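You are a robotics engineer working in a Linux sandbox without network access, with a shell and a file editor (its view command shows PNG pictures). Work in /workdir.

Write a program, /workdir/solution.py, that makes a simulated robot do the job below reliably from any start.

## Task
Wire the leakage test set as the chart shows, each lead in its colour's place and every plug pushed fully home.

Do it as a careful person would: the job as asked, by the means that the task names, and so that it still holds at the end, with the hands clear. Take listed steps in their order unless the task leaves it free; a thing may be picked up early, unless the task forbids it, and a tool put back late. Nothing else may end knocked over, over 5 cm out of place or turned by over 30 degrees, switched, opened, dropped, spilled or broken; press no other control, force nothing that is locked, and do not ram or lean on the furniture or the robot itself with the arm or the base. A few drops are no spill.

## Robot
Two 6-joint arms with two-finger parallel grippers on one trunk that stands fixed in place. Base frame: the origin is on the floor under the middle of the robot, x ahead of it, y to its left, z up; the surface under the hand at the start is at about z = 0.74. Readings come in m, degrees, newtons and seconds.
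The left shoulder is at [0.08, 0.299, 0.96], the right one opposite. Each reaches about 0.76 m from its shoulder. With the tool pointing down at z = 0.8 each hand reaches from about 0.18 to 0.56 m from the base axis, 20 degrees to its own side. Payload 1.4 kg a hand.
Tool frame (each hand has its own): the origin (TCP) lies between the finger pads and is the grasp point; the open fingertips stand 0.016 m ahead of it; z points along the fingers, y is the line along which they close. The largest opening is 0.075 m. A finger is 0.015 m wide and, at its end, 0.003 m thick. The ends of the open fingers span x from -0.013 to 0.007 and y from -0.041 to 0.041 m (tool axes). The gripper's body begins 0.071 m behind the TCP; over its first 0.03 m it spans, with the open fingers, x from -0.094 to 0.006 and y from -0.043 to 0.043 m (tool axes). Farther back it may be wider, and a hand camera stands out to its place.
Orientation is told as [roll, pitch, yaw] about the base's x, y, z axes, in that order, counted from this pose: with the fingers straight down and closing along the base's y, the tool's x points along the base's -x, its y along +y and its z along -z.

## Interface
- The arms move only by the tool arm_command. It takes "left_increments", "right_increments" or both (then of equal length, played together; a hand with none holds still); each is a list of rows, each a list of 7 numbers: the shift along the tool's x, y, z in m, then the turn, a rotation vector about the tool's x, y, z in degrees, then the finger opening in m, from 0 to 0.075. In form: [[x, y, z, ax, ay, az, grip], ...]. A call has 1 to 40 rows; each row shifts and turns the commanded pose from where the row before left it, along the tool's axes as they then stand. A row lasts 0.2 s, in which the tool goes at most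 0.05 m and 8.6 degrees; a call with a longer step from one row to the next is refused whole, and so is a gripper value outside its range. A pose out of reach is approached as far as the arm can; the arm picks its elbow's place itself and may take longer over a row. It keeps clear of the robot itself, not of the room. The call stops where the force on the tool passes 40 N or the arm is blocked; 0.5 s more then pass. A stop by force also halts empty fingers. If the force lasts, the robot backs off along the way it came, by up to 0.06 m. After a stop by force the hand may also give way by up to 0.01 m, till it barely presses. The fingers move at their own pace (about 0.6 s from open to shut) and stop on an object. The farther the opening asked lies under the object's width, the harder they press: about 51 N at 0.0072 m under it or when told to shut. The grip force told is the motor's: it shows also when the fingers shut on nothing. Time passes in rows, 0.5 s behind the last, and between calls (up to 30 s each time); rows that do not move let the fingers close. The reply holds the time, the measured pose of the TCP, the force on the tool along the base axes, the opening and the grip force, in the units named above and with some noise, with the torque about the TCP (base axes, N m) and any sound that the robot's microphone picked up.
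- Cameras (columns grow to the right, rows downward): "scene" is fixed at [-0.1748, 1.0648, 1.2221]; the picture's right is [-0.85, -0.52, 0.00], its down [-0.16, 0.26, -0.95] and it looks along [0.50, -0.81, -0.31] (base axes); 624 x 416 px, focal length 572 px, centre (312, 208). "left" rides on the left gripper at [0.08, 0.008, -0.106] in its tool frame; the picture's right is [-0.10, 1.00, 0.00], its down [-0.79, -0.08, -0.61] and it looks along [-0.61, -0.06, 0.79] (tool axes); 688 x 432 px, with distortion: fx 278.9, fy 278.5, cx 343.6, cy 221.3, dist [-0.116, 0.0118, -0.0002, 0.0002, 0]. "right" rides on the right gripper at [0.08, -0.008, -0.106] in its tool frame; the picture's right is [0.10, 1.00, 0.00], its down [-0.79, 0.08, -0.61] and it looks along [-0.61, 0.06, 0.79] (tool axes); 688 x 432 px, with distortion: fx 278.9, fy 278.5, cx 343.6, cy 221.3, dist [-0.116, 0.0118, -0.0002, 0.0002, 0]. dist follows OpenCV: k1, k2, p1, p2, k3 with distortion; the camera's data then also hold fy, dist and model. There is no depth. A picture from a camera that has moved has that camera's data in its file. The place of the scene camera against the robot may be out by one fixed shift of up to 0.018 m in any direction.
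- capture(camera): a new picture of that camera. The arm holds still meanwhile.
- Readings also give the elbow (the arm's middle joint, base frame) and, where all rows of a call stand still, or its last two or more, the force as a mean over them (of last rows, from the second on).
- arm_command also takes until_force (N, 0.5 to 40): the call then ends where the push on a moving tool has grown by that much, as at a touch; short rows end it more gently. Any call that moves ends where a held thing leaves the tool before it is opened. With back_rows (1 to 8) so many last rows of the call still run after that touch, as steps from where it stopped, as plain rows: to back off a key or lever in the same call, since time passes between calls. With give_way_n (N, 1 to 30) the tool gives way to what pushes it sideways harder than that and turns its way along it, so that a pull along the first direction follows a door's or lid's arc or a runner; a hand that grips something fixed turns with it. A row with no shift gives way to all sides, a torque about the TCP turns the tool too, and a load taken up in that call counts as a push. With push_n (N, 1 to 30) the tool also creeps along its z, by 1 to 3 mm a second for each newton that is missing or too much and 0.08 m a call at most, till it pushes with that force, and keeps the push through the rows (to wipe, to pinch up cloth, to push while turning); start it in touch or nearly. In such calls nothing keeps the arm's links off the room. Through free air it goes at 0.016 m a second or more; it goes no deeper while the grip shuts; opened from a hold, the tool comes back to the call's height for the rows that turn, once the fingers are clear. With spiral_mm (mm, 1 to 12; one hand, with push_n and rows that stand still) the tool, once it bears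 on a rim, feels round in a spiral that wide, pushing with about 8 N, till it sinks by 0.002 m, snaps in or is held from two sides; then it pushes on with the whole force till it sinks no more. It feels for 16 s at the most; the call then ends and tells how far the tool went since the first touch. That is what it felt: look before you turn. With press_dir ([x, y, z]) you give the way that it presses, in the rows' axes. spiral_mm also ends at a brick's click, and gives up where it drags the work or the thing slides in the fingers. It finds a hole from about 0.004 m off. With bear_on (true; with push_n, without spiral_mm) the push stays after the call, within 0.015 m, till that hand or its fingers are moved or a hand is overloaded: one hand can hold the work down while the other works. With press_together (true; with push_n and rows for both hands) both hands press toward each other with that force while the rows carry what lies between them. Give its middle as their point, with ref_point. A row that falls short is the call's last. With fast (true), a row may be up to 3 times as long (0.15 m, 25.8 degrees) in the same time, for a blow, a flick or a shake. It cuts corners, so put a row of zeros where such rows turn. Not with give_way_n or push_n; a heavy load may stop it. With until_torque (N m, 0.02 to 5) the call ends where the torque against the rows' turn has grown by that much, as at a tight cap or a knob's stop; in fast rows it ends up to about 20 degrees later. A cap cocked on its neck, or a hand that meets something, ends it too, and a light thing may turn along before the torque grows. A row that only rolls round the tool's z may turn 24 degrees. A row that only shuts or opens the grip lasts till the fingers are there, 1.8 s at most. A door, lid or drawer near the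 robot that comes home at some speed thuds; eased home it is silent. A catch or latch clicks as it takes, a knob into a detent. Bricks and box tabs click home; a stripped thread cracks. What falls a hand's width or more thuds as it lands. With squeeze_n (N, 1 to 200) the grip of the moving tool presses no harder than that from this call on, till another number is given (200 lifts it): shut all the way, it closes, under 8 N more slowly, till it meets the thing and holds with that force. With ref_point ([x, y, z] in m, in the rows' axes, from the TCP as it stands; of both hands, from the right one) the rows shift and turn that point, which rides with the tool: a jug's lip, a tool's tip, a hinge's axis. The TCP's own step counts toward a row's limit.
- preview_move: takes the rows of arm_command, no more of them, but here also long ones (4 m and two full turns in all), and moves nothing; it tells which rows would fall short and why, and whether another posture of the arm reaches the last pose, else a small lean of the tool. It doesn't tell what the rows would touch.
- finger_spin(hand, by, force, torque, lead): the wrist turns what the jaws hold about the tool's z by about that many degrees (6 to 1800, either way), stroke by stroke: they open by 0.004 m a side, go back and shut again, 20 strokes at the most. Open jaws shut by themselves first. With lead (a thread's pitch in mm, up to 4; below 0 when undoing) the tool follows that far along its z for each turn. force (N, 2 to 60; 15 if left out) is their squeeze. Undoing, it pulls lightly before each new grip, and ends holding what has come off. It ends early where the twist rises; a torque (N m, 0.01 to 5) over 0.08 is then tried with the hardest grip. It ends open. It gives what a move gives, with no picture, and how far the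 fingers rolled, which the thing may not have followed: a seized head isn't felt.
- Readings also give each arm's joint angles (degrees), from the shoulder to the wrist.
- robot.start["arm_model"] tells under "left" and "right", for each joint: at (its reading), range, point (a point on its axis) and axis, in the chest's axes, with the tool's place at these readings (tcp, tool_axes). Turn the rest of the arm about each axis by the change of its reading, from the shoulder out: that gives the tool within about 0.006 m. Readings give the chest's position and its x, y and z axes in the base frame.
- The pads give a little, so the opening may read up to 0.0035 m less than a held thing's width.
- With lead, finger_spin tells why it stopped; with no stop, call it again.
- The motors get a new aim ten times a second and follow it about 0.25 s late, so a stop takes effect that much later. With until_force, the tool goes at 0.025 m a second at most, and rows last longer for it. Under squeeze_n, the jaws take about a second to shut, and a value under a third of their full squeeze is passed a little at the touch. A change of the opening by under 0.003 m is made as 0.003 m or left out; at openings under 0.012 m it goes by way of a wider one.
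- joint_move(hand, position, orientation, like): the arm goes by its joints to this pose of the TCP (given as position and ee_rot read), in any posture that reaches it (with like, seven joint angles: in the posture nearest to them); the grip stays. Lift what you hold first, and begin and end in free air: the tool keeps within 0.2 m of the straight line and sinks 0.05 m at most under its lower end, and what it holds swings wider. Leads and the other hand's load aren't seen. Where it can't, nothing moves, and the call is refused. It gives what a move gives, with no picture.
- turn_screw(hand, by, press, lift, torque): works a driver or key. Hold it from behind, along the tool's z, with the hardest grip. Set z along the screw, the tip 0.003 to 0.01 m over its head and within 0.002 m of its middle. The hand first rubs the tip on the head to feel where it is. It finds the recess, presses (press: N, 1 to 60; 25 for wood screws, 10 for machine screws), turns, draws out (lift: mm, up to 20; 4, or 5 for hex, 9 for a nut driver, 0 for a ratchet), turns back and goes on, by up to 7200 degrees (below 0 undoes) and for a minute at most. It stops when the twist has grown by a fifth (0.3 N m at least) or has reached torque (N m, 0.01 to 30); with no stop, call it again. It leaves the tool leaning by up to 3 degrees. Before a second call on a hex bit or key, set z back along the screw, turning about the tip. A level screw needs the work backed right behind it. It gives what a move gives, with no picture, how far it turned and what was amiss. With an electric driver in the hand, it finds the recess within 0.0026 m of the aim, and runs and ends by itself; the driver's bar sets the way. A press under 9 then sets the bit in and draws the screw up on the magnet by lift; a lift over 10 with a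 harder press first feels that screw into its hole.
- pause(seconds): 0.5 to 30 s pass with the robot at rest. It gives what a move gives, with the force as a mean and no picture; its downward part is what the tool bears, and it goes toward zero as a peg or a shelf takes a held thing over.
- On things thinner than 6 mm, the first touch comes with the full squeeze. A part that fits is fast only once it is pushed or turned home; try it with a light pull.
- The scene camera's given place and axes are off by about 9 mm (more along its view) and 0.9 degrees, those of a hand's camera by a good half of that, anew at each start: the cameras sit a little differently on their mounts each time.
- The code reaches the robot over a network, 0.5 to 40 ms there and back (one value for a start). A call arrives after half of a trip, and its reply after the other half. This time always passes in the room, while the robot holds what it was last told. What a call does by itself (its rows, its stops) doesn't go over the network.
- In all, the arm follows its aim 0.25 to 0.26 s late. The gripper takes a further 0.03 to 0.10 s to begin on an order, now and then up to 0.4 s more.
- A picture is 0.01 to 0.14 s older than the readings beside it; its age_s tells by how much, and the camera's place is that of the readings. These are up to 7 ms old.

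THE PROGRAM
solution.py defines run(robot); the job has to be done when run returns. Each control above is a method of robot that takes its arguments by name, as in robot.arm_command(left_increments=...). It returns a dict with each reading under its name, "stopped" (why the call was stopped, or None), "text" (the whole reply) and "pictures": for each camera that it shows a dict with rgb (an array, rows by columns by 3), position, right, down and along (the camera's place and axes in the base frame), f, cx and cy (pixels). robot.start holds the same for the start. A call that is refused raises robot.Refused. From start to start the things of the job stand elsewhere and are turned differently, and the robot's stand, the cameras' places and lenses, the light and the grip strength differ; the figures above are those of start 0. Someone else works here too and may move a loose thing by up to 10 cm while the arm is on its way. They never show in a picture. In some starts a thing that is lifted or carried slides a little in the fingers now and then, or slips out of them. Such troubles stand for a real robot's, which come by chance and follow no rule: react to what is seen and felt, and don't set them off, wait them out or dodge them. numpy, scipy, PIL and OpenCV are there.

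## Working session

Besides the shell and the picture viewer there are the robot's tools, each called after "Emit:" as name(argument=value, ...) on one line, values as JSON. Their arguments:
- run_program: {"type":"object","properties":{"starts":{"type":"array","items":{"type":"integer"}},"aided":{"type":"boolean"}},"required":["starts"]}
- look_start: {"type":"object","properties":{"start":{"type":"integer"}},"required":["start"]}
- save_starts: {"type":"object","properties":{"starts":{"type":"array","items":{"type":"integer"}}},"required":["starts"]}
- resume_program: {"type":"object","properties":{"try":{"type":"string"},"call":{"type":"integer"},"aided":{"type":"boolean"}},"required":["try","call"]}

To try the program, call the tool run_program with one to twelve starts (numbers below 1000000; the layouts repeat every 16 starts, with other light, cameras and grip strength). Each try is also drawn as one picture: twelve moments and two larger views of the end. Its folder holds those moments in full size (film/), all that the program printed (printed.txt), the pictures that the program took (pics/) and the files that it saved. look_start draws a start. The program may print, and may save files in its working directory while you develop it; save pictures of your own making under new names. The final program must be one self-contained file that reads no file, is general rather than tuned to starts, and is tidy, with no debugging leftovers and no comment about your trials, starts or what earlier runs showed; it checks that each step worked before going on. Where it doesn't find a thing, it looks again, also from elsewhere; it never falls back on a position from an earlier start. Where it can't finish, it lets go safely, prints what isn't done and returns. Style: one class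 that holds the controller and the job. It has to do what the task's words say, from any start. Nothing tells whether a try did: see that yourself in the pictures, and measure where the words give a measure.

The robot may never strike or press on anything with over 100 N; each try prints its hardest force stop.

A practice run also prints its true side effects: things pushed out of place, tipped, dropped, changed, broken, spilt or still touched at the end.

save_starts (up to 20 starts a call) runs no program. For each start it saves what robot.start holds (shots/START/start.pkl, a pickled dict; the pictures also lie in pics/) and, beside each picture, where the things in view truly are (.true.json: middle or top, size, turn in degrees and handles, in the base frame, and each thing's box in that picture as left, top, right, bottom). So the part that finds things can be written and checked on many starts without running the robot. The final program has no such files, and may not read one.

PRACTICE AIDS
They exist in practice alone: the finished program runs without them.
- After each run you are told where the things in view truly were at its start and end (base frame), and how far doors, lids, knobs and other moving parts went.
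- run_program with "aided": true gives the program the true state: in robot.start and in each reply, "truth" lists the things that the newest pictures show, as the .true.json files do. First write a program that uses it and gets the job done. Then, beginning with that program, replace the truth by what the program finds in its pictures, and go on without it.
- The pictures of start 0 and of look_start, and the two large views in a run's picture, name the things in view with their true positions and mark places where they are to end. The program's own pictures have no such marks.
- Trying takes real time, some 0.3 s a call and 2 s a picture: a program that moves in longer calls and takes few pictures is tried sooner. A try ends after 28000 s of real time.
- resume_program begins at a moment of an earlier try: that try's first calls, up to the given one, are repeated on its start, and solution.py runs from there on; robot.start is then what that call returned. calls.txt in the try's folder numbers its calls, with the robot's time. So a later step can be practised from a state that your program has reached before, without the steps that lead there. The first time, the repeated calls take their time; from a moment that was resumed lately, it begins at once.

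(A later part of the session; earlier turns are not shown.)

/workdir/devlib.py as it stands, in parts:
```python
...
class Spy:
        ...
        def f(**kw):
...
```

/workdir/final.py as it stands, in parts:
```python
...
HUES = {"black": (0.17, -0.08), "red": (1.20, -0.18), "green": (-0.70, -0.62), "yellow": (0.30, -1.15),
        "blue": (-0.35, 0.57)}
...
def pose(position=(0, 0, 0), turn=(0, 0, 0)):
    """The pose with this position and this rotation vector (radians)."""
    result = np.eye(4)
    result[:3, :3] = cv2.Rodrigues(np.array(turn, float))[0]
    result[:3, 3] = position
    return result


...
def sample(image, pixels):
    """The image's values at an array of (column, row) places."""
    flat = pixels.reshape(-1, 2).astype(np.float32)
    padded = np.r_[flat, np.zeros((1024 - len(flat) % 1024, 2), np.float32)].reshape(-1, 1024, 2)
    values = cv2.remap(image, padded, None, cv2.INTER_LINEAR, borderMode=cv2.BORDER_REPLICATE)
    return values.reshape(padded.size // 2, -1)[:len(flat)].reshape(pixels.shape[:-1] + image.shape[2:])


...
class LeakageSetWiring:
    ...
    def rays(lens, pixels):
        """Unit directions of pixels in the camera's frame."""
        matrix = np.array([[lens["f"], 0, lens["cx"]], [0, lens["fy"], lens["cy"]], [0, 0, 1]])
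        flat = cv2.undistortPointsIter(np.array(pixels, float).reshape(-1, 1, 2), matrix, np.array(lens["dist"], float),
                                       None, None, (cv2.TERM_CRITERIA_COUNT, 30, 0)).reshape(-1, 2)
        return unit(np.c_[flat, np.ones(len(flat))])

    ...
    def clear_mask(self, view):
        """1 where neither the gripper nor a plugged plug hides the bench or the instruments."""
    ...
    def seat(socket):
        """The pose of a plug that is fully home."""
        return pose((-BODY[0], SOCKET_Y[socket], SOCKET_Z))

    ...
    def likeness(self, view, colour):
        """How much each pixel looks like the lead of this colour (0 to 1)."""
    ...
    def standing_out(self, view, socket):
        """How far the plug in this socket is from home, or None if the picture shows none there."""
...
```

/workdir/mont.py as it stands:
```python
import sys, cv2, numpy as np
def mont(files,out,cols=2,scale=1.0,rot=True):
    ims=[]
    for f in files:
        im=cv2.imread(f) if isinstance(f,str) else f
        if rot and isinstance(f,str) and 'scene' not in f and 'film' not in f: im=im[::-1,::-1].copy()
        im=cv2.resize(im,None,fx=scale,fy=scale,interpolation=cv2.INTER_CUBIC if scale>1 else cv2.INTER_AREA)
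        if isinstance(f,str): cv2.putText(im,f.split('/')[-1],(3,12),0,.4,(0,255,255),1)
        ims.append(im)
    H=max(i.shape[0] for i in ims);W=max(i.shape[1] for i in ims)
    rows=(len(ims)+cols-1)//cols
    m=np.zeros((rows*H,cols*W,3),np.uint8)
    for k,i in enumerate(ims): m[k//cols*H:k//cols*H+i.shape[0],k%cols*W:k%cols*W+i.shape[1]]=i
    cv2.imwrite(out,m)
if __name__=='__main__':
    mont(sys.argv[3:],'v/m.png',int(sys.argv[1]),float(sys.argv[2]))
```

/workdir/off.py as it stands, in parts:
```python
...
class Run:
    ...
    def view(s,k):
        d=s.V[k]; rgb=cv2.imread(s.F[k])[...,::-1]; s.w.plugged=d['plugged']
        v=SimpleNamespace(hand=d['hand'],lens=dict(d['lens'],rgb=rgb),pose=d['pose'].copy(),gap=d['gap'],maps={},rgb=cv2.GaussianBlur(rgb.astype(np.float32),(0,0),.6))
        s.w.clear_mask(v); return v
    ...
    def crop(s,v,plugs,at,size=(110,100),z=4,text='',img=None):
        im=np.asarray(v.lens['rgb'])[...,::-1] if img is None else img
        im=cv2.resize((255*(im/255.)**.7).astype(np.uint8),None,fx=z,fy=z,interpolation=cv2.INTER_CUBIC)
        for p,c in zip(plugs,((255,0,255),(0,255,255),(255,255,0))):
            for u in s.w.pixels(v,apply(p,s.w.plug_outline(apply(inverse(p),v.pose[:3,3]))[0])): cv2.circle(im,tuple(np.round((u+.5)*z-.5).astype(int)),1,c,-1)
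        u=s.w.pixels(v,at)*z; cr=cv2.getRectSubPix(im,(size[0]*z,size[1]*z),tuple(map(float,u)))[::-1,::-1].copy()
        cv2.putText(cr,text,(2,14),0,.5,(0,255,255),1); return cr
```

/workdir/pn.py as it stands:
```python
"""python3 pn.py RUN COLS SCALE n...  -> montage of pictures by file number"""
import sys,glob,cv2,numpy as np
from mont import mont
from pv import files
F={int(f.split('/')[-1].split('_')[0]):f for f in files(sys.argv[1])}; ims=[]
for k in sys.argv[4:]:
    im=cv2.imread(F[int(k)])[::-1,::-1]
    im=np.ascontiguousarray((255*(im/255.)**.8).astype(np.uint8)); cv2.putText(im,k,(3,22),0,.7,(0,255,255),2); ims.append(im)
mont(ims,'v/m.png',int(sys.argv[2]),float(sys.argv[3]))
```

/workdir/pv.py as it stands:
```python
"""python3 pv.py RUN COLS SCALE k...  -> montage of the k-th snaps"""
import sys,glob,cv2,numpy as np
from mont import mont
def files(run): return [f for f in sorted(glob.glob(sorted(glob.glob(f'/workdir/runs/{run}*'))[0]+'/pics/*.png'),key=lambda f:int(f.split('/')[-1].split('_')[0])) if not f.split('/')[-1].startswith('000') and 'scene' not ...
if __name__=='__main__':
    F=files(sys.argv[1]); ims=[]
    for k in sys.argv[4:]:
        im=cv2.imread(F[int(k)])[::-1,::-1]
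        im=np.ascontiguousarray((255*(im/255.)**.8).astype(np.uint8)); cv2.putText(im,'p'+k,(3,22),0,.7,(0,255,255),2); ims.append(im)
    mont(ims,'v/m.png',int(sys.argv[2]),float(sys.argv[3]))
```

View /workdir/v/m.png

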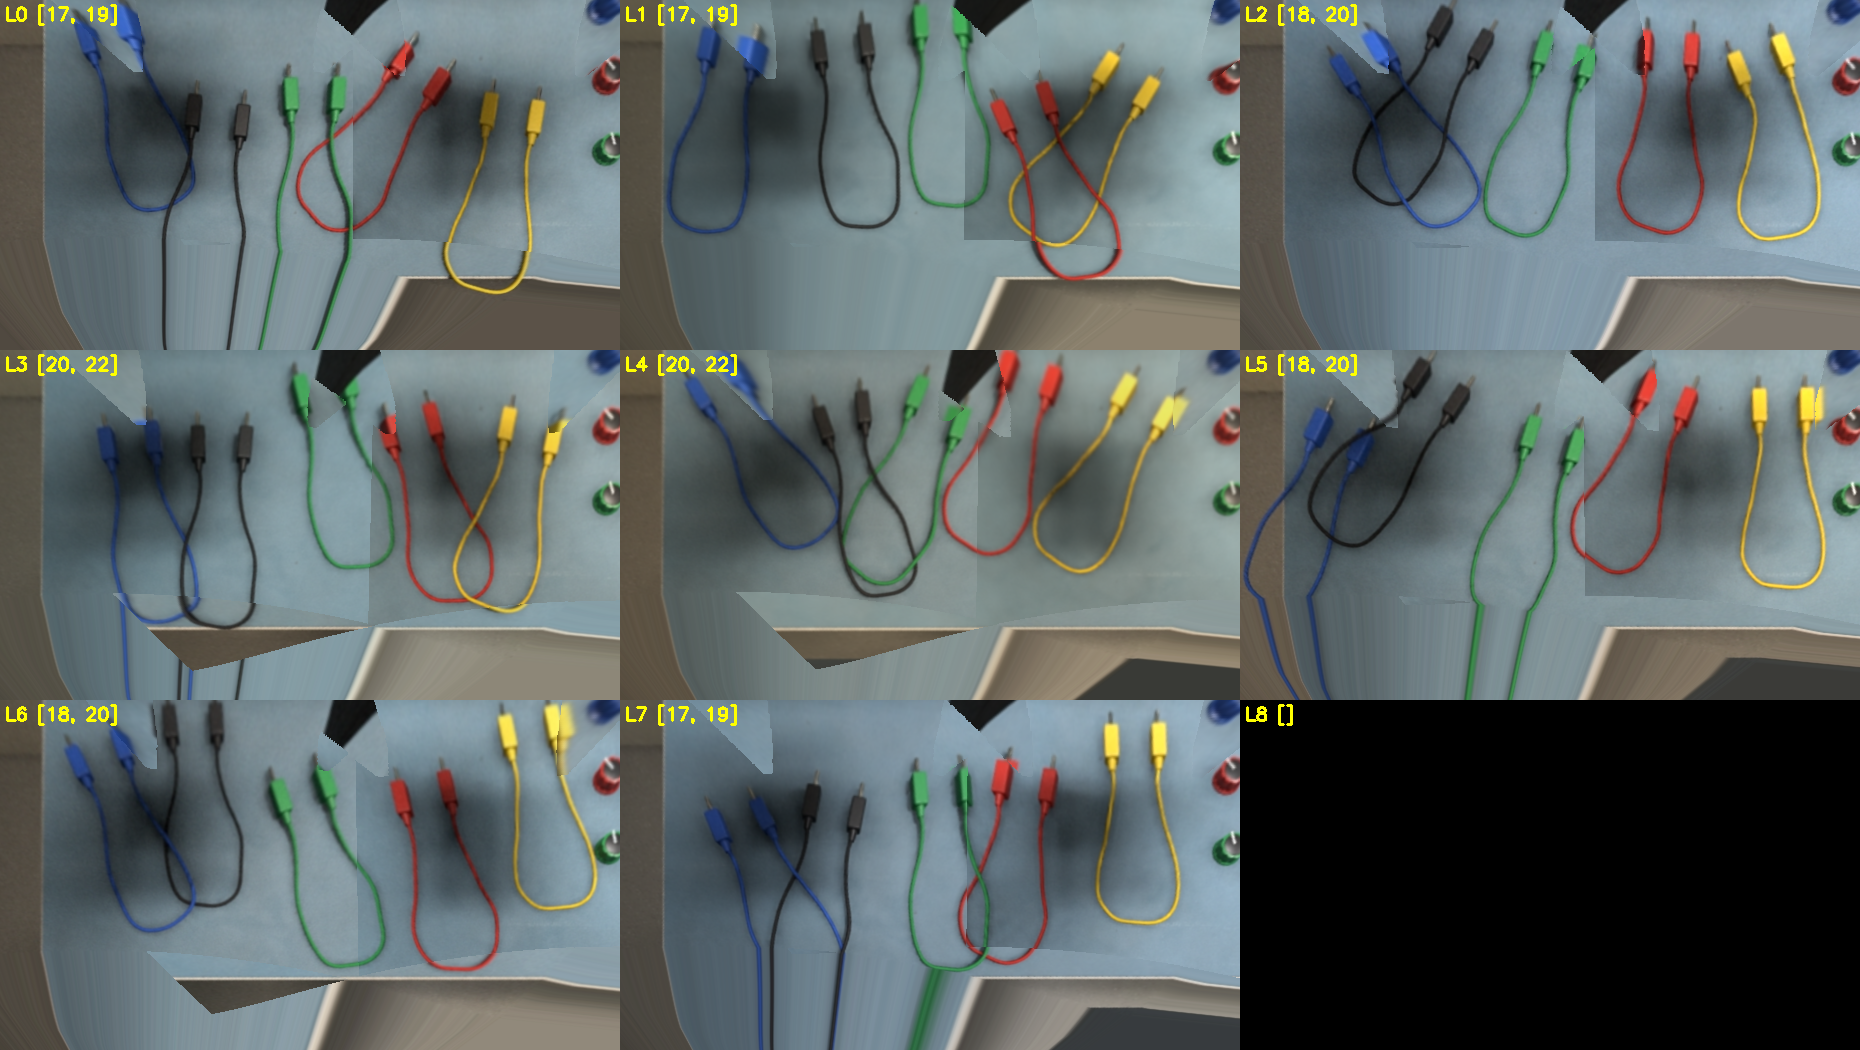

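View /workdir/v/m2.png

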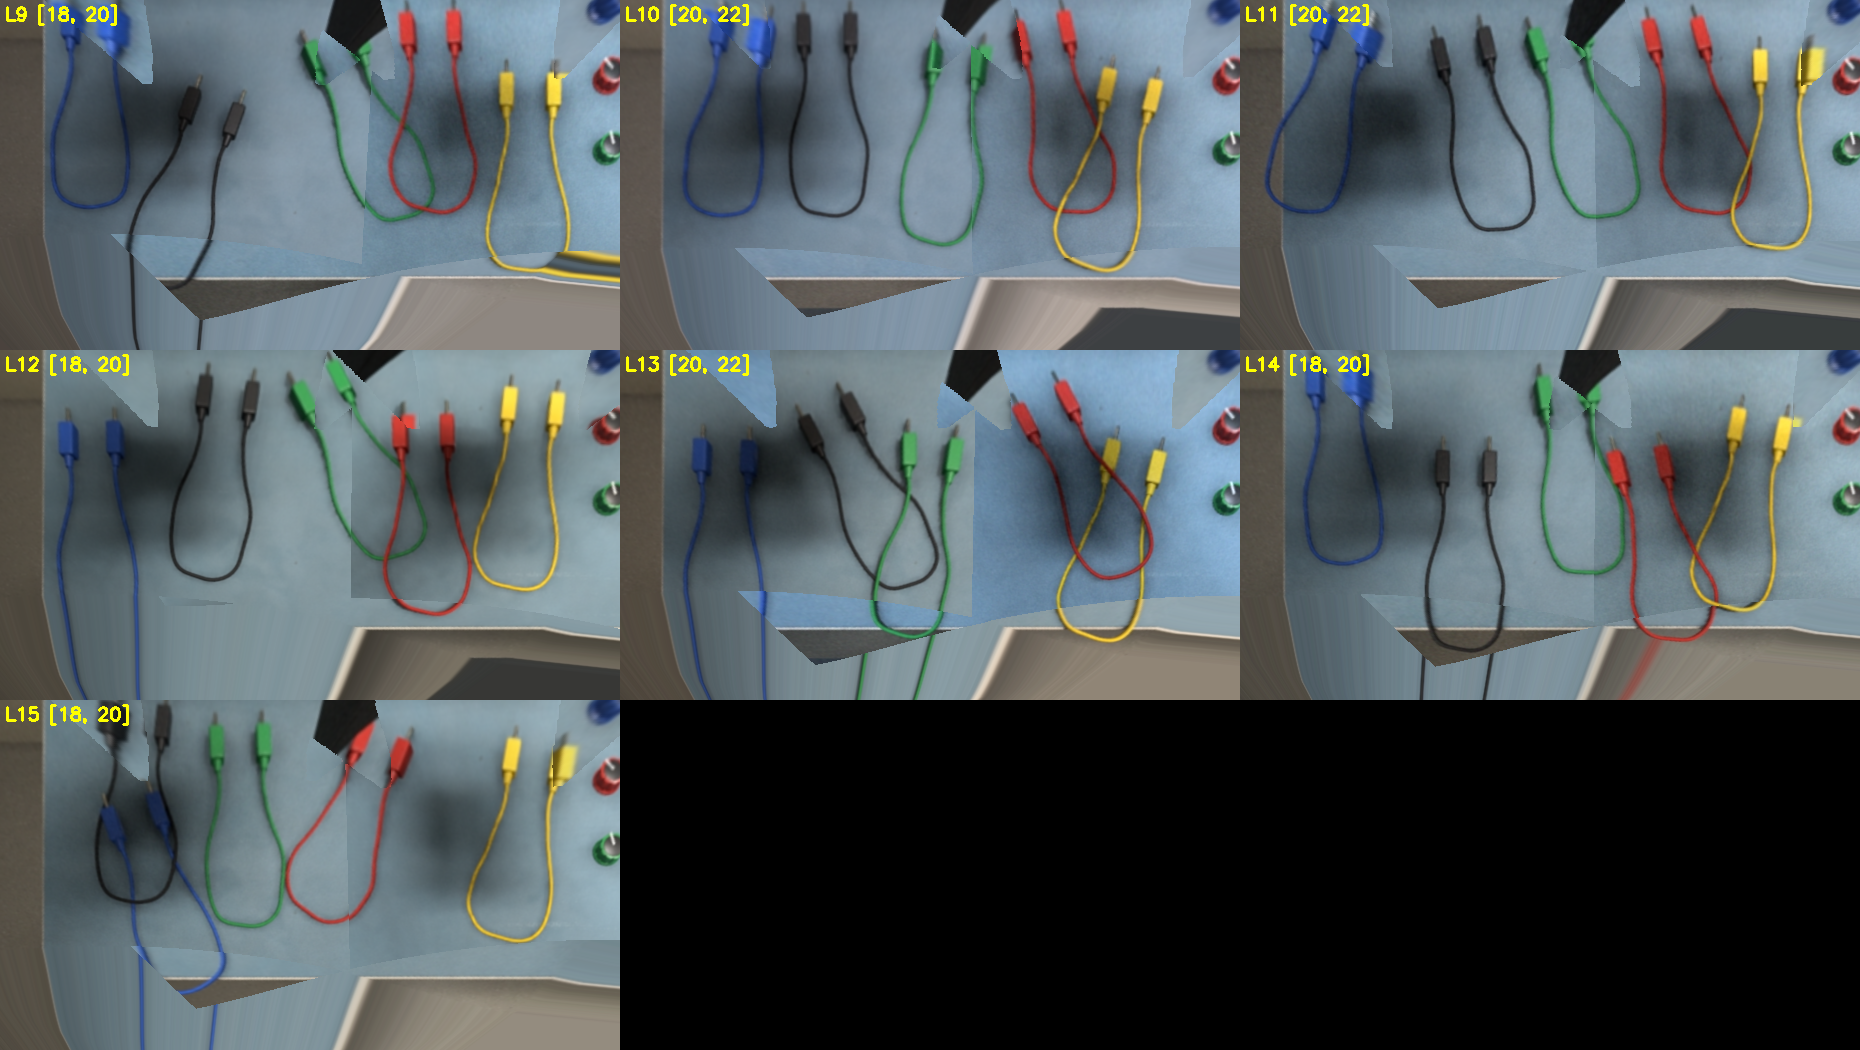

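```bash
cd /workdir; export OMP_NUM_THREADS=1; cat runs/023_start103/pics/051_left.json | head -c 1200; echo; python3 pn.py 023_start103 4 0.7 808 810 812 814 817 819 821 823
```

```text
{"position": [0.2071, 0.2237, 1.0006], "right": [0.0459, 0.9988, 0.0152], "down": [0.7241, -0.0438, 0.6884], "along": [0.6882, -0.0207, -0.7252], "f": 278.9, "cx": 343.6, "cy": 221.3, "fy": 278.5, "dist": [-0.116, 0.0118, -0.0002, 0.0002, 0], "model": "radial", "age_s": 0.044}
```

View /workdir/v/m.png

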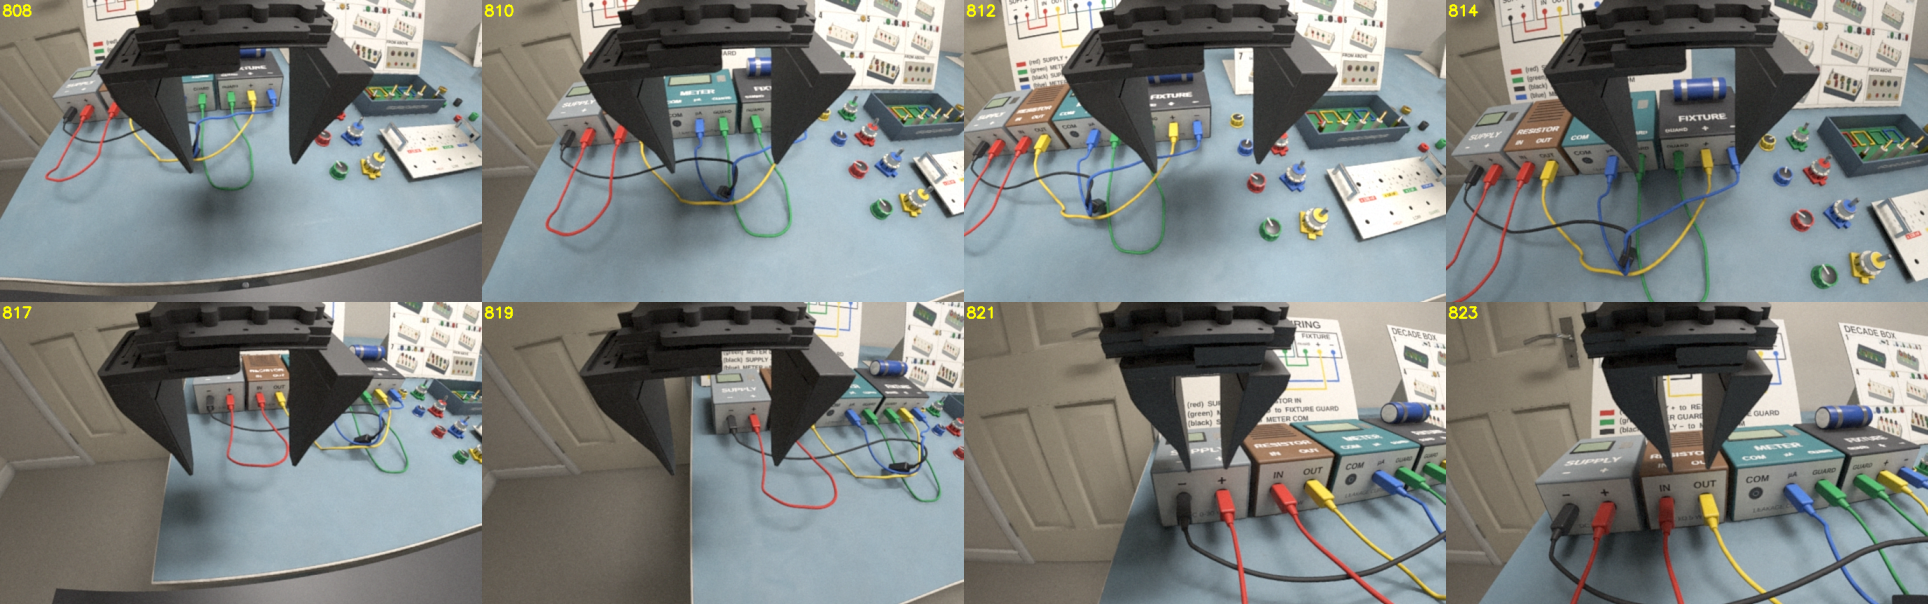

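```bash
cd /workdir; export OMP_NUM_THREADS=1; cat > t28.py <<'E'
from off import *
import os
def crossings(self, view, upper, lower, th=.4):
    masks = [(self.likeness(view, colour) * self.clear_mask(view) > th).astype(np.uint8) for colour in (upper, lower)]
    disc = cv2.getStructuringElement(cv2.MORPH_ELLIPSE, (17, 17))
    count, meetings = cv2.connectedComponents(cv2.dilate(cv2.dilate(masks[0], disc) & cv2.dilate(masks[1], disc), disc))
    out=[]
    for meeting in range(1, count):
        pieces = [(cv2.connectedComponentsWithStats(mask * (meetings == meeting))[2][1:, 4] > 15).sum() for mask in masks]
        if pieces[0] == 1 and pieces[1] > 1:
            px=np.argwhere(meetings==meeting).mean(0)[::-1]; ray=view.pose[:3,:3]@self.rays(view.lens,[px])[0]
            p=view.pose[:3,3]-ray*view.pose[2,3]/ray[2]
            if ray[2]<0 and -.36<p[0]<-.03 and abs(p[1])<.3: out.append(p[:2])
    return out
if __name__=='__main__':
  res={}
  for d in sorted(glob.glob('runs/01[5-8]*')+glob.glob('runs/02[01]*')):
    if not os.path.exists(d+'/views.pkl'): continue
    try: r=Run(d[5:])
    except Exception: continue
    lay=int(d.split('start')[1])%16
    ks=[]
    for k,V in enumerate(r.V[:30]):
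        h=V['pose']@V['tips']
        if V['gap']<.07: break
        if abs(h[2,3]-.15)<.012 and k>14: ks.append(k)
    c={}
    for k in ks[:4]:
        v=r.view(k)
        for a,b in itertools.permutations(HUES,2):
            if a!='black' and crossings(r.w,v,a,b): c[a+'>'+b]=c.get(a+'>'+b,0)+1
    res.setdefault(lay,[]).append((d[5:],len(ks[:4]),c))
  for lay in sorted(res):
    for x in res[lay]: print('L%d'%lay,*x)
E
python3 t28.py
```

```text
L0 017_start0 4 {'green>black': 2, 'green>red': 4, 'yellow>black': 1, 'blue>black': 1}
L0 018_start16 4 {'green>black': 2, 'green>red': 4, 'yellow>black': 1, 'red>black': 1, 'blue>black': 1}
L0 020_start32 4 {'green>black': 2, 'green>red': 4, 'yellow>black': 1, 'blue>black': 1}
L1 015_start1 4 {'red>black': 2, 'red>yellow': 3, 'green>black': 1}
L1 015_start17 4 {'red>black': 2, 'red>yellow': 3}
L2 017_start18 4 {'red>black': 3, 'green>black': 2, 'green>yellow': 1, 'blue>black': 3, 'yellow>black': 1}
L2 018_start34 4 {'red>black': 3, 'blue>black': 4, 'green>black': 1}
L3 020_start19 4 {'yellow>black': 1, 'yellow>red': 3, 'red>black': 1, 'green>black': 1}
L3 021_start35 4 {'green>black': 1, 'yellow>black': 1, 'yellow>red': 4}
L4 018_start4 4 {'red>black': 2, 'yellow>black': 2, 'green>black': 1, 'green>blue': 2}
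L5 015_start21 4 {'red>black': 3, 'green>yellow': 1, 'blue>black': 2, 'green>black': 1}
L5 015_start5 0 {}
L6 021_start22 4 {'red>black': 2, 'green>black': 1, 'blue>black': 3}
L7 015_start23 4 {'green>black': 2, 'green>red': 3, 'yellow>black': 1, 'blue>black': 2}
L7 015_start7 4 {'green>black': 2, 'green>red': 3, 'yellow>black': 2, 'blue>black': 2}
L8 015_start24 0 {}
L8 015_start8 4 {'red>black': 3, 'yellow>black': 1}
L9 018_start9 4 {'red>black': 3, 'red>green': 4}
L10 018_start10 4 {'yellow>black': 1, 'yellow>red': 4, 'green>black': 1}
L10 020_start26 4 {'yellow>black': 1, 'yellow>red': 4, 'green>black': 1, 'blue>black': 1}
L11 020_start11 4 {'green>black': 1, 'yellow>black': 1, 'yellow>red': 2, 'blue>black': 1, 'red>black': 1}
L12 020_start12 4 {'red>black': 1, 'red>green': 3, 'yellow>black': 2}
L12 021_start28 4 {'red>black': 1, 'red>green': 4, 'yellow>black': 2}
L13 021_start29 4 {'red>yellow': 4, 'green>black': 3}
L14 020_start14 4 {'red>yellow': 1, 'red>green': 1, 'red>black': 1, 'green>black': 1}
L14 021_start30 4 {'green>black': 1, 'red>yellow': 1, 'red>green': 1, 'red>black': 1}
L14 021_start46 4 {'green>black': 3, 'red>yellow': 1, 'red>green': 1, 'red>black': 1}
L15 017_start15 0 {}
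L15 018_start31 4 {'red>black': 2, 'yellow>black': 2, 'blue>black': 3}
```

```bash
cd /workdir; export OMP_NUM_THREADS=1; cat > t29.py <<'E'
from t28 import *
ims=[]
for run,k in (('018_start34',18),('018_start34',20),('021_start46',20),('015_start7',17),('020_start26',22),('018_start31',18)):
    r=Run(run); v=r.view(k); w=r.w
    im=v.rgb[...,::-1]/np.median(v.rgb)*120; b=w.likeness(v,'black')*w.clear_mask(v)
    o=im.copy(); o[b>.4]=(255,0,255); o[b>.9]=(255,255,0)
    ims+= [np.ascontiguousarray(np.clip(x[:270][::-1,::-1],0,255).astype(np.uint8)) for x in (im,o)]
mont(ims,'v/m.png',2,1.1)
E
python3 t29.py
```

```text
(no output)
```

View /workdir/v/m.png

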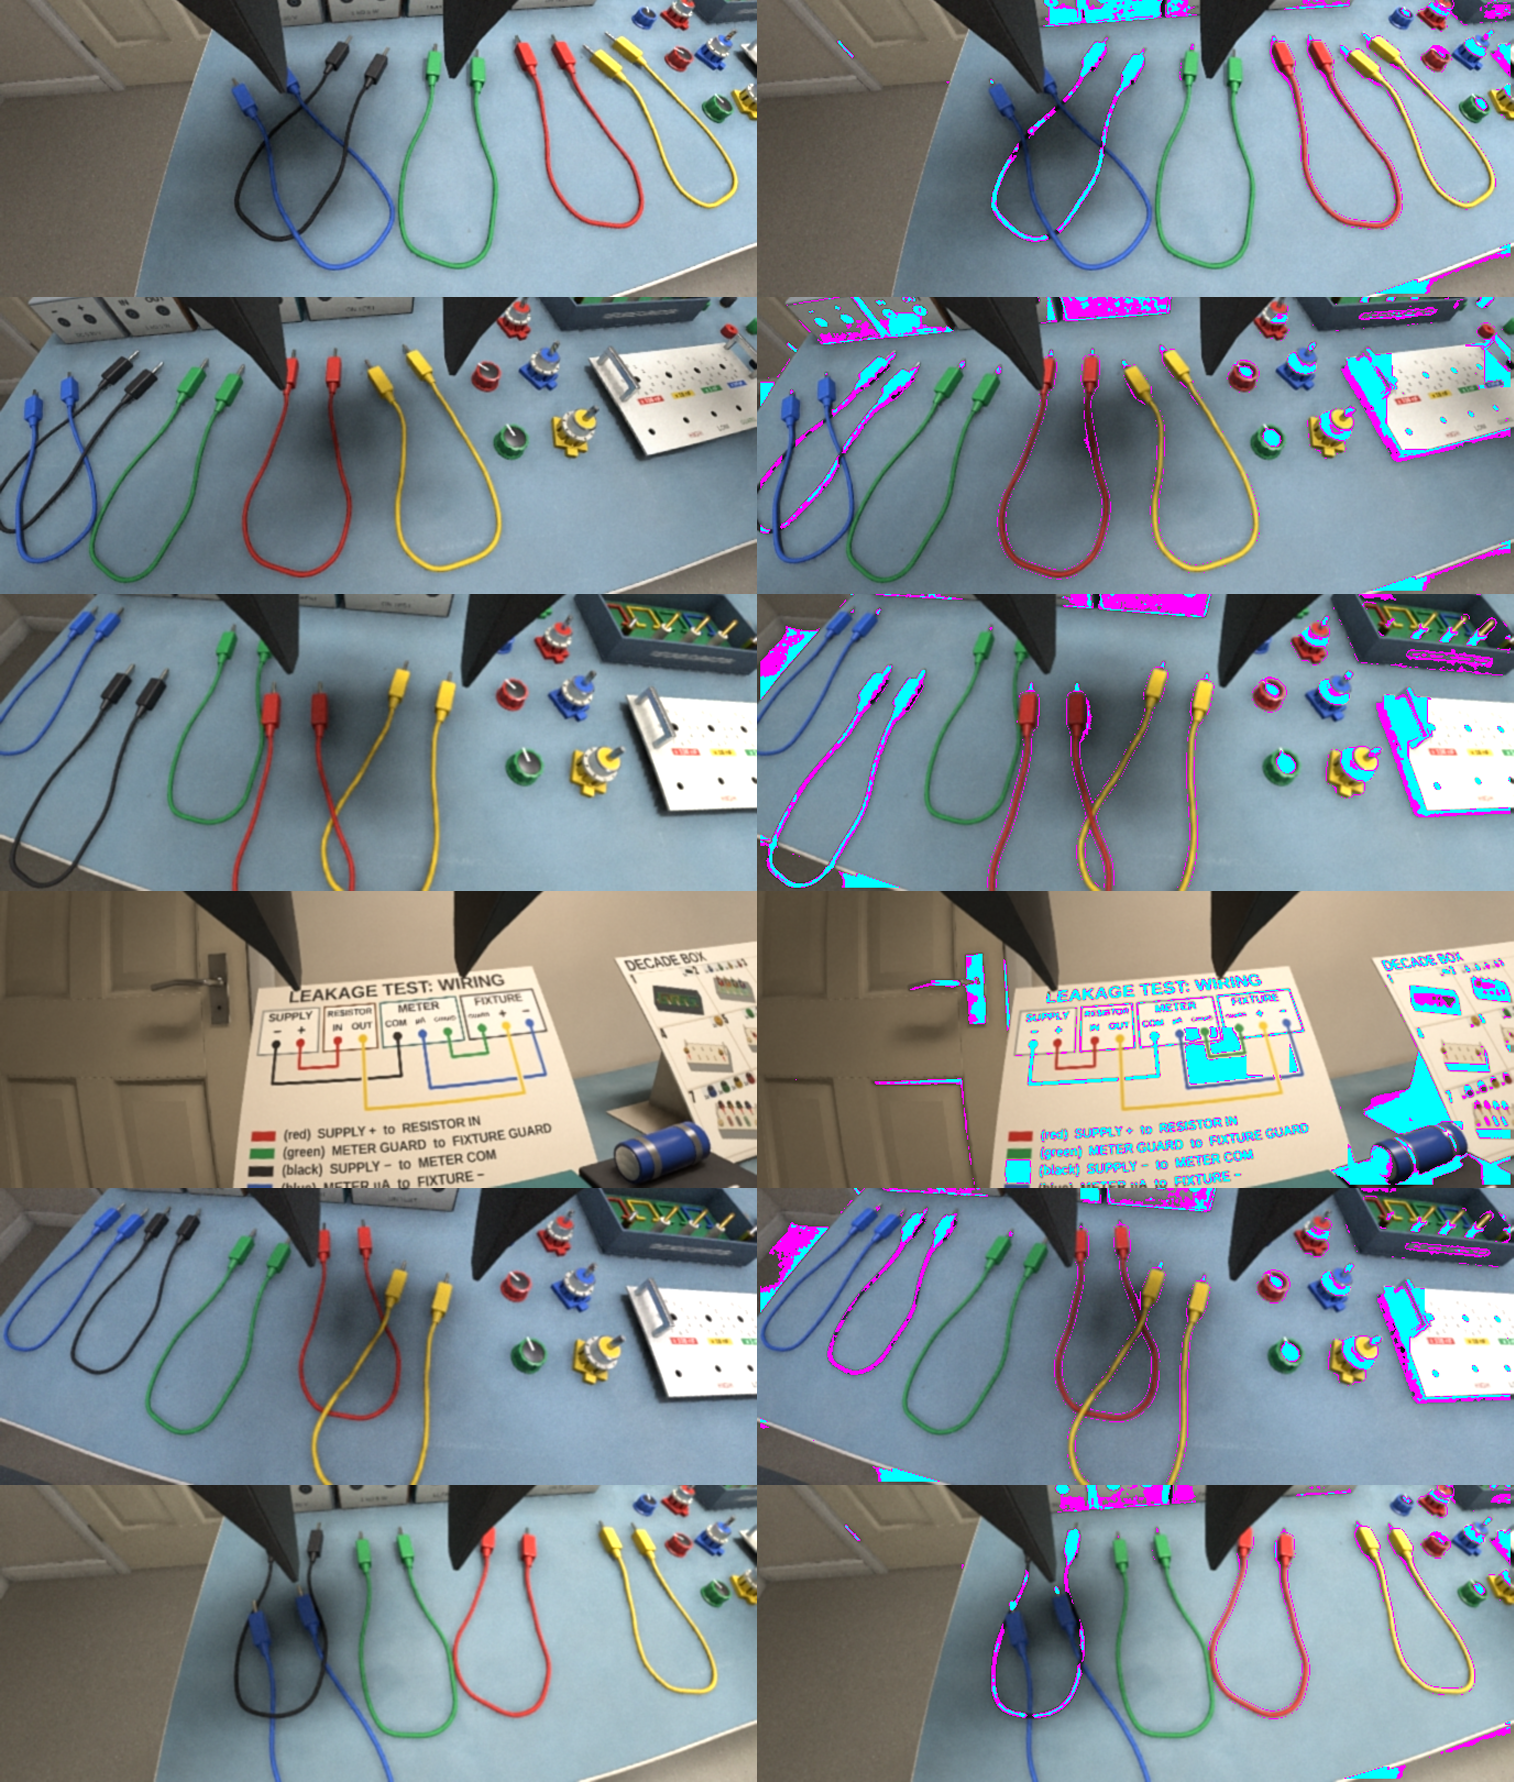

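```bash
cd /workdir; export OMP_NUM_THREADS=1; cat > t30.py <<'E'
from off import *
import io,contextlib,os
ims=[]
for d in sorted(glob.glob('runs/02[01]*')):
    r=Run(d[5:]); w=r.w; txt=''
    for k in range(len(r.V)-9,len(r.V)):
        V=r.V[k]; h=V['pose']@V['tips']
        if len(V['plugged'])==10 and abs(h[1,3]+.03)<.05 and V['gap']<.03 and h[2,3]>.08:
            v=r.view(k); f=io.StringIO()
            with contextlib.redirect_stdout(f): o=w.standing_out(v,4)
            s,o=max(eval(f.getvalue()[f.getvalue().index('['):])); p=pose((-o,0,0))@w.seat(4)
            ims.append(r.crop(v,[p],p[:3,3],(75,75),4,'%s p%d %.2f %.1f'%(d[-2:],k,s,o*1e3)))
mont(ims,'v/m.png',6,1)
E
python3 t30.py
```

```text
(no output)
```

View /workdir/v/m.png

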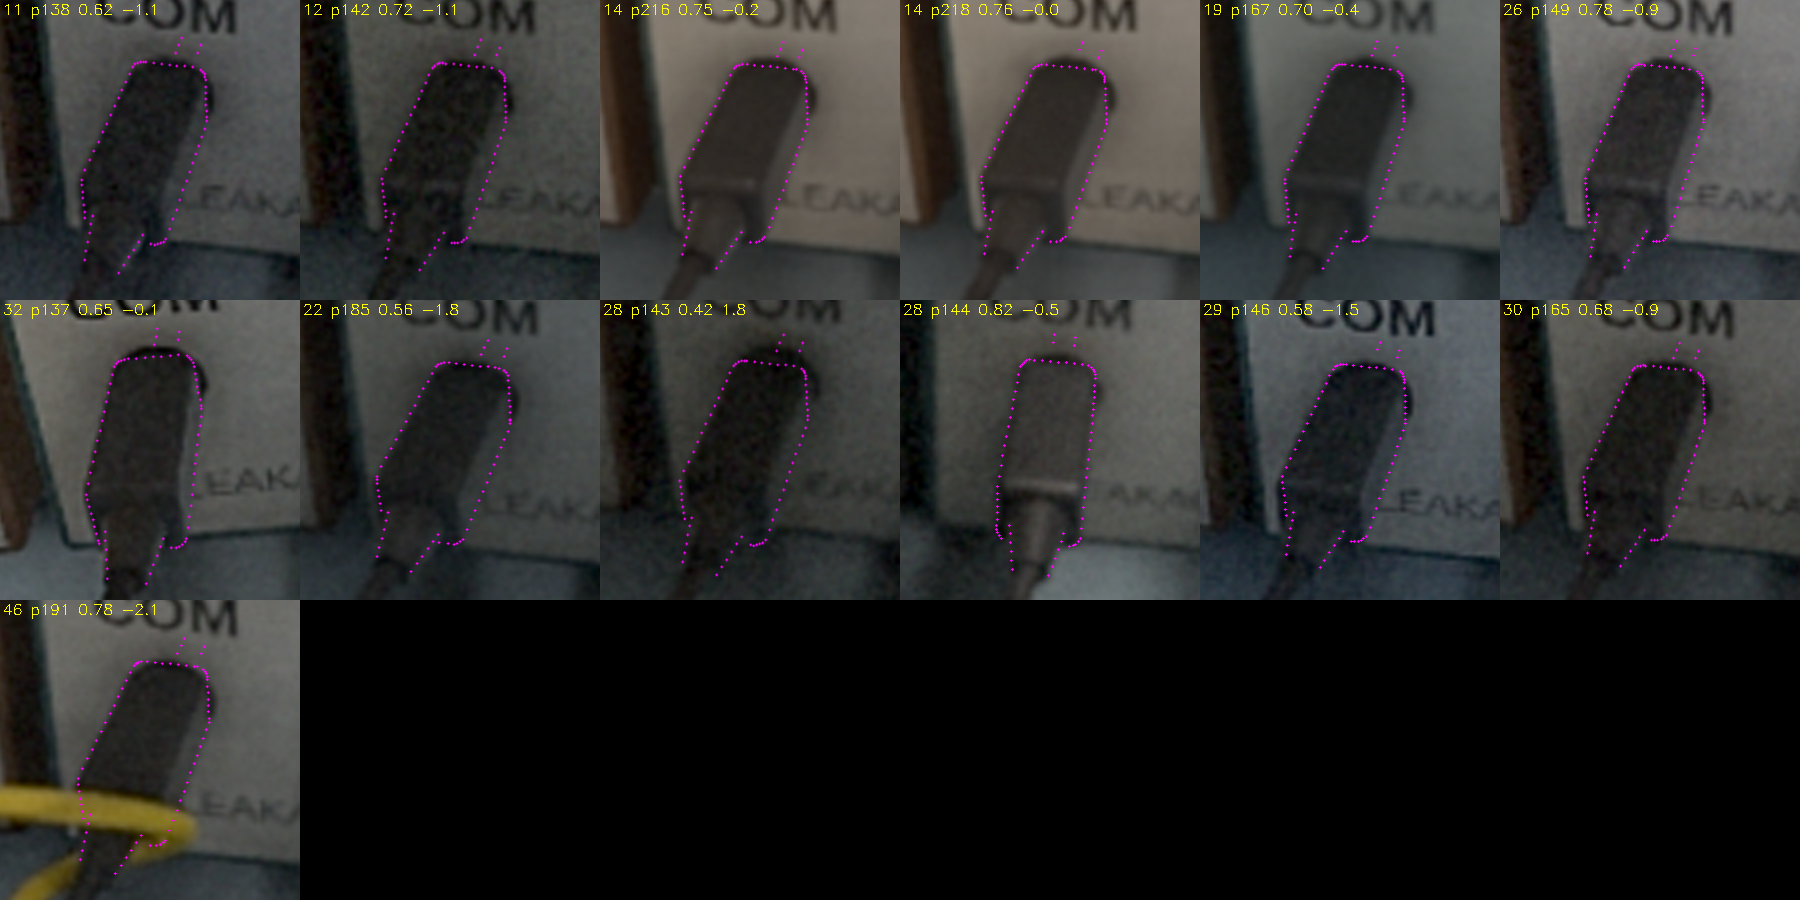

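```bash
cd /workdir; export OMP_NUM_THREADS=1; cat > t28.py <<'E'
from off import *
import os
def crossings(self, views, upper, lower):
    grid = np.stack(np.meshgrid(np.arange(-0.34, -0.03, 0.001), np.arange(-0.27, 0.27, 0.001), [0.004]), -1)[:, :, 0]
    disc, over, under = cv2.getStructuringElement(cv2.MORPH_ELLIPSE, (15, 15)), 0, 0
    for view in views:
        pixels = self.pixels(view, grid)
        masks = [self.likeness(view, colour) * self.clear_mask(view) > 0.4 for colour in (upper, lower)]
        masks = [sample(cv2.morphologyEx(mask.astype(np.uint8), cv2.MORPH_OPEN, np.ones((3, 3))), pixels) for mask in masks]
        count, meetings = cv2.connectedComponents(cv2.dilate(cv2.dilate(masks[0], disc) & cv2.dilate(masks[1], disc), disc))
        for meeting in range(1, count):
            pieces = [(cv2.connectedComponentsWithStats(mask * (meetings == meeting))[2][1:, 4] > 15).sum() for mask in masks]
            over += pieces[0] == 1 and pieces[1] > 1
            under += pieces[0] > 1 and pieces[1] > 0
    return int(over),int(under)
if __name__=='__main__':
  res={}
  for d in sorted(glob.glob('runs/01[5-8]*')+glob.glob('runs/02[01]*')):
    if not os.path.exists(d+'/views.pkl'): continue
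    try: r=Run(d[5:])
    except Exception: continue
    lay=int(d.split('start')[1])%16
    ks=[]
    for k,V in enumerate(r.V[:30]):
        h=V['pose']@V['tips']
        if V['gap']<.07: break
        if abs(h[2,3]-.15)<.012 and k>14: ks.append(k)
    if len(ks)<4: continue
    c={}; vs=[r.view(k) for k in ks[:4]]
    for b,a in itertools.combinations(HUES,2):
        x=[crossings(r.w,vs[:2],a,b),crossings(r.w,vs[2:],a,b)]
        if x[0][0] or x[1][0]: c[a+'>'+b]=x
    res.setdefault(lay,[]).append((d[5:],c))
  for lay in sorted(res):
    for x in res[lay]: print('L%d'%lay,*x)
E
python3 t28.py
```

```text
L0 017_start0 {'red>black': [(3, 1), (0, 0)], 'green>black': [(1, 0), (0, 0)], 'yellow>black': [(2, 0), (1, 0)], 'green>red': [(1, 2), (3, 0)]}
L0 018_start16 {'red>black': [(2, 1), (0, 0)], 'yellow>black': [(2, 0), (1, 0)], 'green>red': [(0, 3), (3, 0)]}
L0 020_start32 {'red>black': [(2, 1), (0, 0)], 'yellow>black': [(1, 0), (0, 0)], 'green>red': [(2, 1), (3, 0)]}
L1 015_start1 {'red>black': [(1, 2), (0, 0)]}
L1 015_start17 {'red>black': [(2, 1), (0, 0)]}
L2 017_start18 {'red>black': [(1, 0), (1, 0)], 'blue>black': [(5, 2), (5, 2)]}
L2 018_start34 {'red>black': [(1, 0), (0, 0)], 'blue>black': [(5, 2), (5, 2)]}
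L3 020_start19 {'red>black': [(1, 1), (0, 0)], 'yellow>black': [(2, 0), (0, 0)], 'yellow>red': [(3, 0), (2, 0)]}
L3 021_start35 {'yellow>black': [(3, 0), (0, 0)], 'yellow>red': [(3, 0), (2, 0)]}
L4 018_start4 {'green>black': [(1, 3), (2, 1)], 'blue>black': [(2, 0), (0, 2)]}
L5 015_start21 {'blue>black': [(1, 2), (0, 2)]}
L6 021_start22 {'blue>black': [(1, 1), (2, 0)]}
L7 015_start23 {'red>black': [(1, 0), (0, 0)], 'blue>black': [(2, 0), (0, 1)], 'green>red': [(1, 2), (1, 0)]}
L7 015_start7 {'red>black': [(2, 0), (0, 0)], 'blue>black': [(1, 0), (1, 0)], 'green>red': [(1, 2), (1, 0)]}
L8 015_start8 {'green>black': [(0, 0), (1, 0)], 'blue>black': [(0, 1), (1, 2)]}
L9 018_start9 {'red>black': [(2, 0), (0, 0)], 'yellow>black': [(1, 0), (1, 0)]}
L10 018_start10 {'red>black': [(0, 1), (1, 0)], 'yellow>black': [(1, 0), (0, 0)], 'blue>black': [(0, 0), (2, 0)], 'yellow>red': [(4, 0), (3, 0)]}
L10 020_start26 {'yellow>black': [(3, 0), (1, 0)], 'blue>black': [(0, 0), (1, 0)], 'yellow>red': [(4, 0), (3, 0)]}
L11 020_start11 {'yellow>red': [(0, 0), (1, 0)]}
L12 020_start12 {'red>black': [(1, 0), (0, 0)]}
L12 021_start28 {'red>black': [(1, 0), (0, 0)]}
L13 021_start29 {'red>black': [(1, 1), (1, 0)], 'green>black': [(3, 0), (5, 0)], 'yellow>black': [(1, 3), (0, 2)], 'blue>black': [(0, 0), (1, 0)]}
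L14 020_start14 {'red>black': [(0, 0), (1, 0)], 'yellow>black': [(2, 0), (1, 0)]}
L14 021_start30 {'red>black': [(1, 0), (0, 0)], 'yellow>black': [(0, 0), (1, 0)]}
L14 021_start46 {'red>black': [(0, 0), (1, 0)], 'yellow>black': [(0, 0), (1, 0)]}
L15 018_start31 {'red>black': [(2, 0), (0, 0)], 'blue>black': [(4, 3), (1, 4)]}
```

```bash
cd /workdir; export OMP_NUM_THREADS=1; python3 - <<'E'
import re
s=open('t28.py').read()
a=s.index('def crossings'); b=s.index("if __name__")
new='''def cable_map(self, view, colour):
    grid = np.stack(np.meshgrid(np.arange(-0.34, -0.03, 0.001), np.arange(-0.27, 0.27, 0.001), [0.004]), -1)[:, :, 0]
    mask = (self.likeness(view, colour) * self.clear_mask(view) > 0.4).astype(np.uint8)
    if colour == "black":
        mask = cv2.morphologyEx(mask, cv2.MORPH_OPEN, np.ones((3, 3)))
    _, labels, sizes, _ = cv2.connectedComponentsWithStats(sample(mask, self.pixels(view, grid)))
    return (np.r_[False, np.hypot(*sizes[1:, 2:4].T) > 28][labels]).astype(np.uint8)
DBG=[]
def crossings(self, views, upper, lower):
    disc, over, under = cv2.getStructuringElement(cv2.MORPH_ELLIPSE, (15, 15)), 0, 0
    for view in views:
        masks = [cable_map(self, view, colour) for colour in (upper, lower)]
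        near = cv2.dilate(masks[0], disc) & cv2.dilate(masks[1], disc)
        near &= 1 - cv2.dilate(cv2.erode(masks[0], np.ones((9, 9))), disc, iterations=4)
        count, meetings = cv2.connectedComponents(cv2.dilate(near, disc))
        for meeting in range(1, count):
            pieces = [(cv2.connectedComponentsWithStats(mask * (meetings == meeting))[2][1:, 4] > 15).sum() for mask in masks]
            over += pieces[0] == 1 and pieces[1] > 1
            under += pieces[0] > 1 and pieces[1] > 0
        DBG.append(np.dstack([masks[0]*255,masks[1]*255,(meetings>0)*120]).astype(np.uint8).transpose(1,0,2)[::-1,::-1])
    return int(over),int(under)
'''
open('t28.py','w').write(s[:a]+new+s[b:])
E
python3 t28.py
```

```text
L0 017_start0 {'blue>black': [(0, 1), (1, 0)], 'green>red': [(1, 0), (2, 0)]}
L0 018_start16 {'blue>black': [(0, 1), (1, 0)], 'green>red': [(1, 0), (2, 0)]}
L0 020_start32 {'blue>black': [(0, 1), (1, 0)], 'green>red': [(1, 0), (1, 0)]}
L1 015_start1 {'red>black': [(1, 0), (0, 0)]}
L1 015_start17 {'red>black': [(1, 0), (0, 0)]}
L2 017_start18 {'blue>black': [(3, 2), (2, 2)]}
L2 018_start34 {'blue>black': [(3, 2), (1, 2)]}
L3 020_start19 {'yellow>red': [(2, 0), (2, 0)]}
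L3 021_start35 {'yellow>red': [(2, 0), (2, 0)]}
L4 018_start4 {'green>black': [(0, 3), (1, 2)], 'blue>black': [(1, 0), (0, 1)]}
L5 015_start21 {}
L6 021_start22 {'blue>black': [(1, 1), (2, 0)]}
L7 015_start23 {'blue>black': [(1, 0), (0, 0)], 'green>red': [(3, 0), (1, 0)]}
L7 015_start7 {'blue>black': [(1, 0), (1, 0)], 'green>red': [(3, 0), (1, 0)]}
L8 015_start8 {'green>black': [(0, 0), (1, 0)], 'blue>black': [(0, 1), (1, 2)]}
L9 018_start9 {}
L10 018_start10 {'yellow>red': [(2, 0), (1, 0)]}
L10 020_start26 {'yellow>red': [(2, 0), (1, 0)]}
L11 020_start11 {'yellow>red': [(0, 0), (1, 0)]}
L12 020_start12 {}
L12 021_start28 {}
L13 021_start29 {'green>black': [(1, 0), (0, 0)], 'yellow>black': [(1, 0), (0, 0)]}
L14 020_start14 {}
L14 021_start30 {}
L14 021_start46 {}
L15 018_start31 {'blue>black': [(0, 2), (2, 1)]}
```

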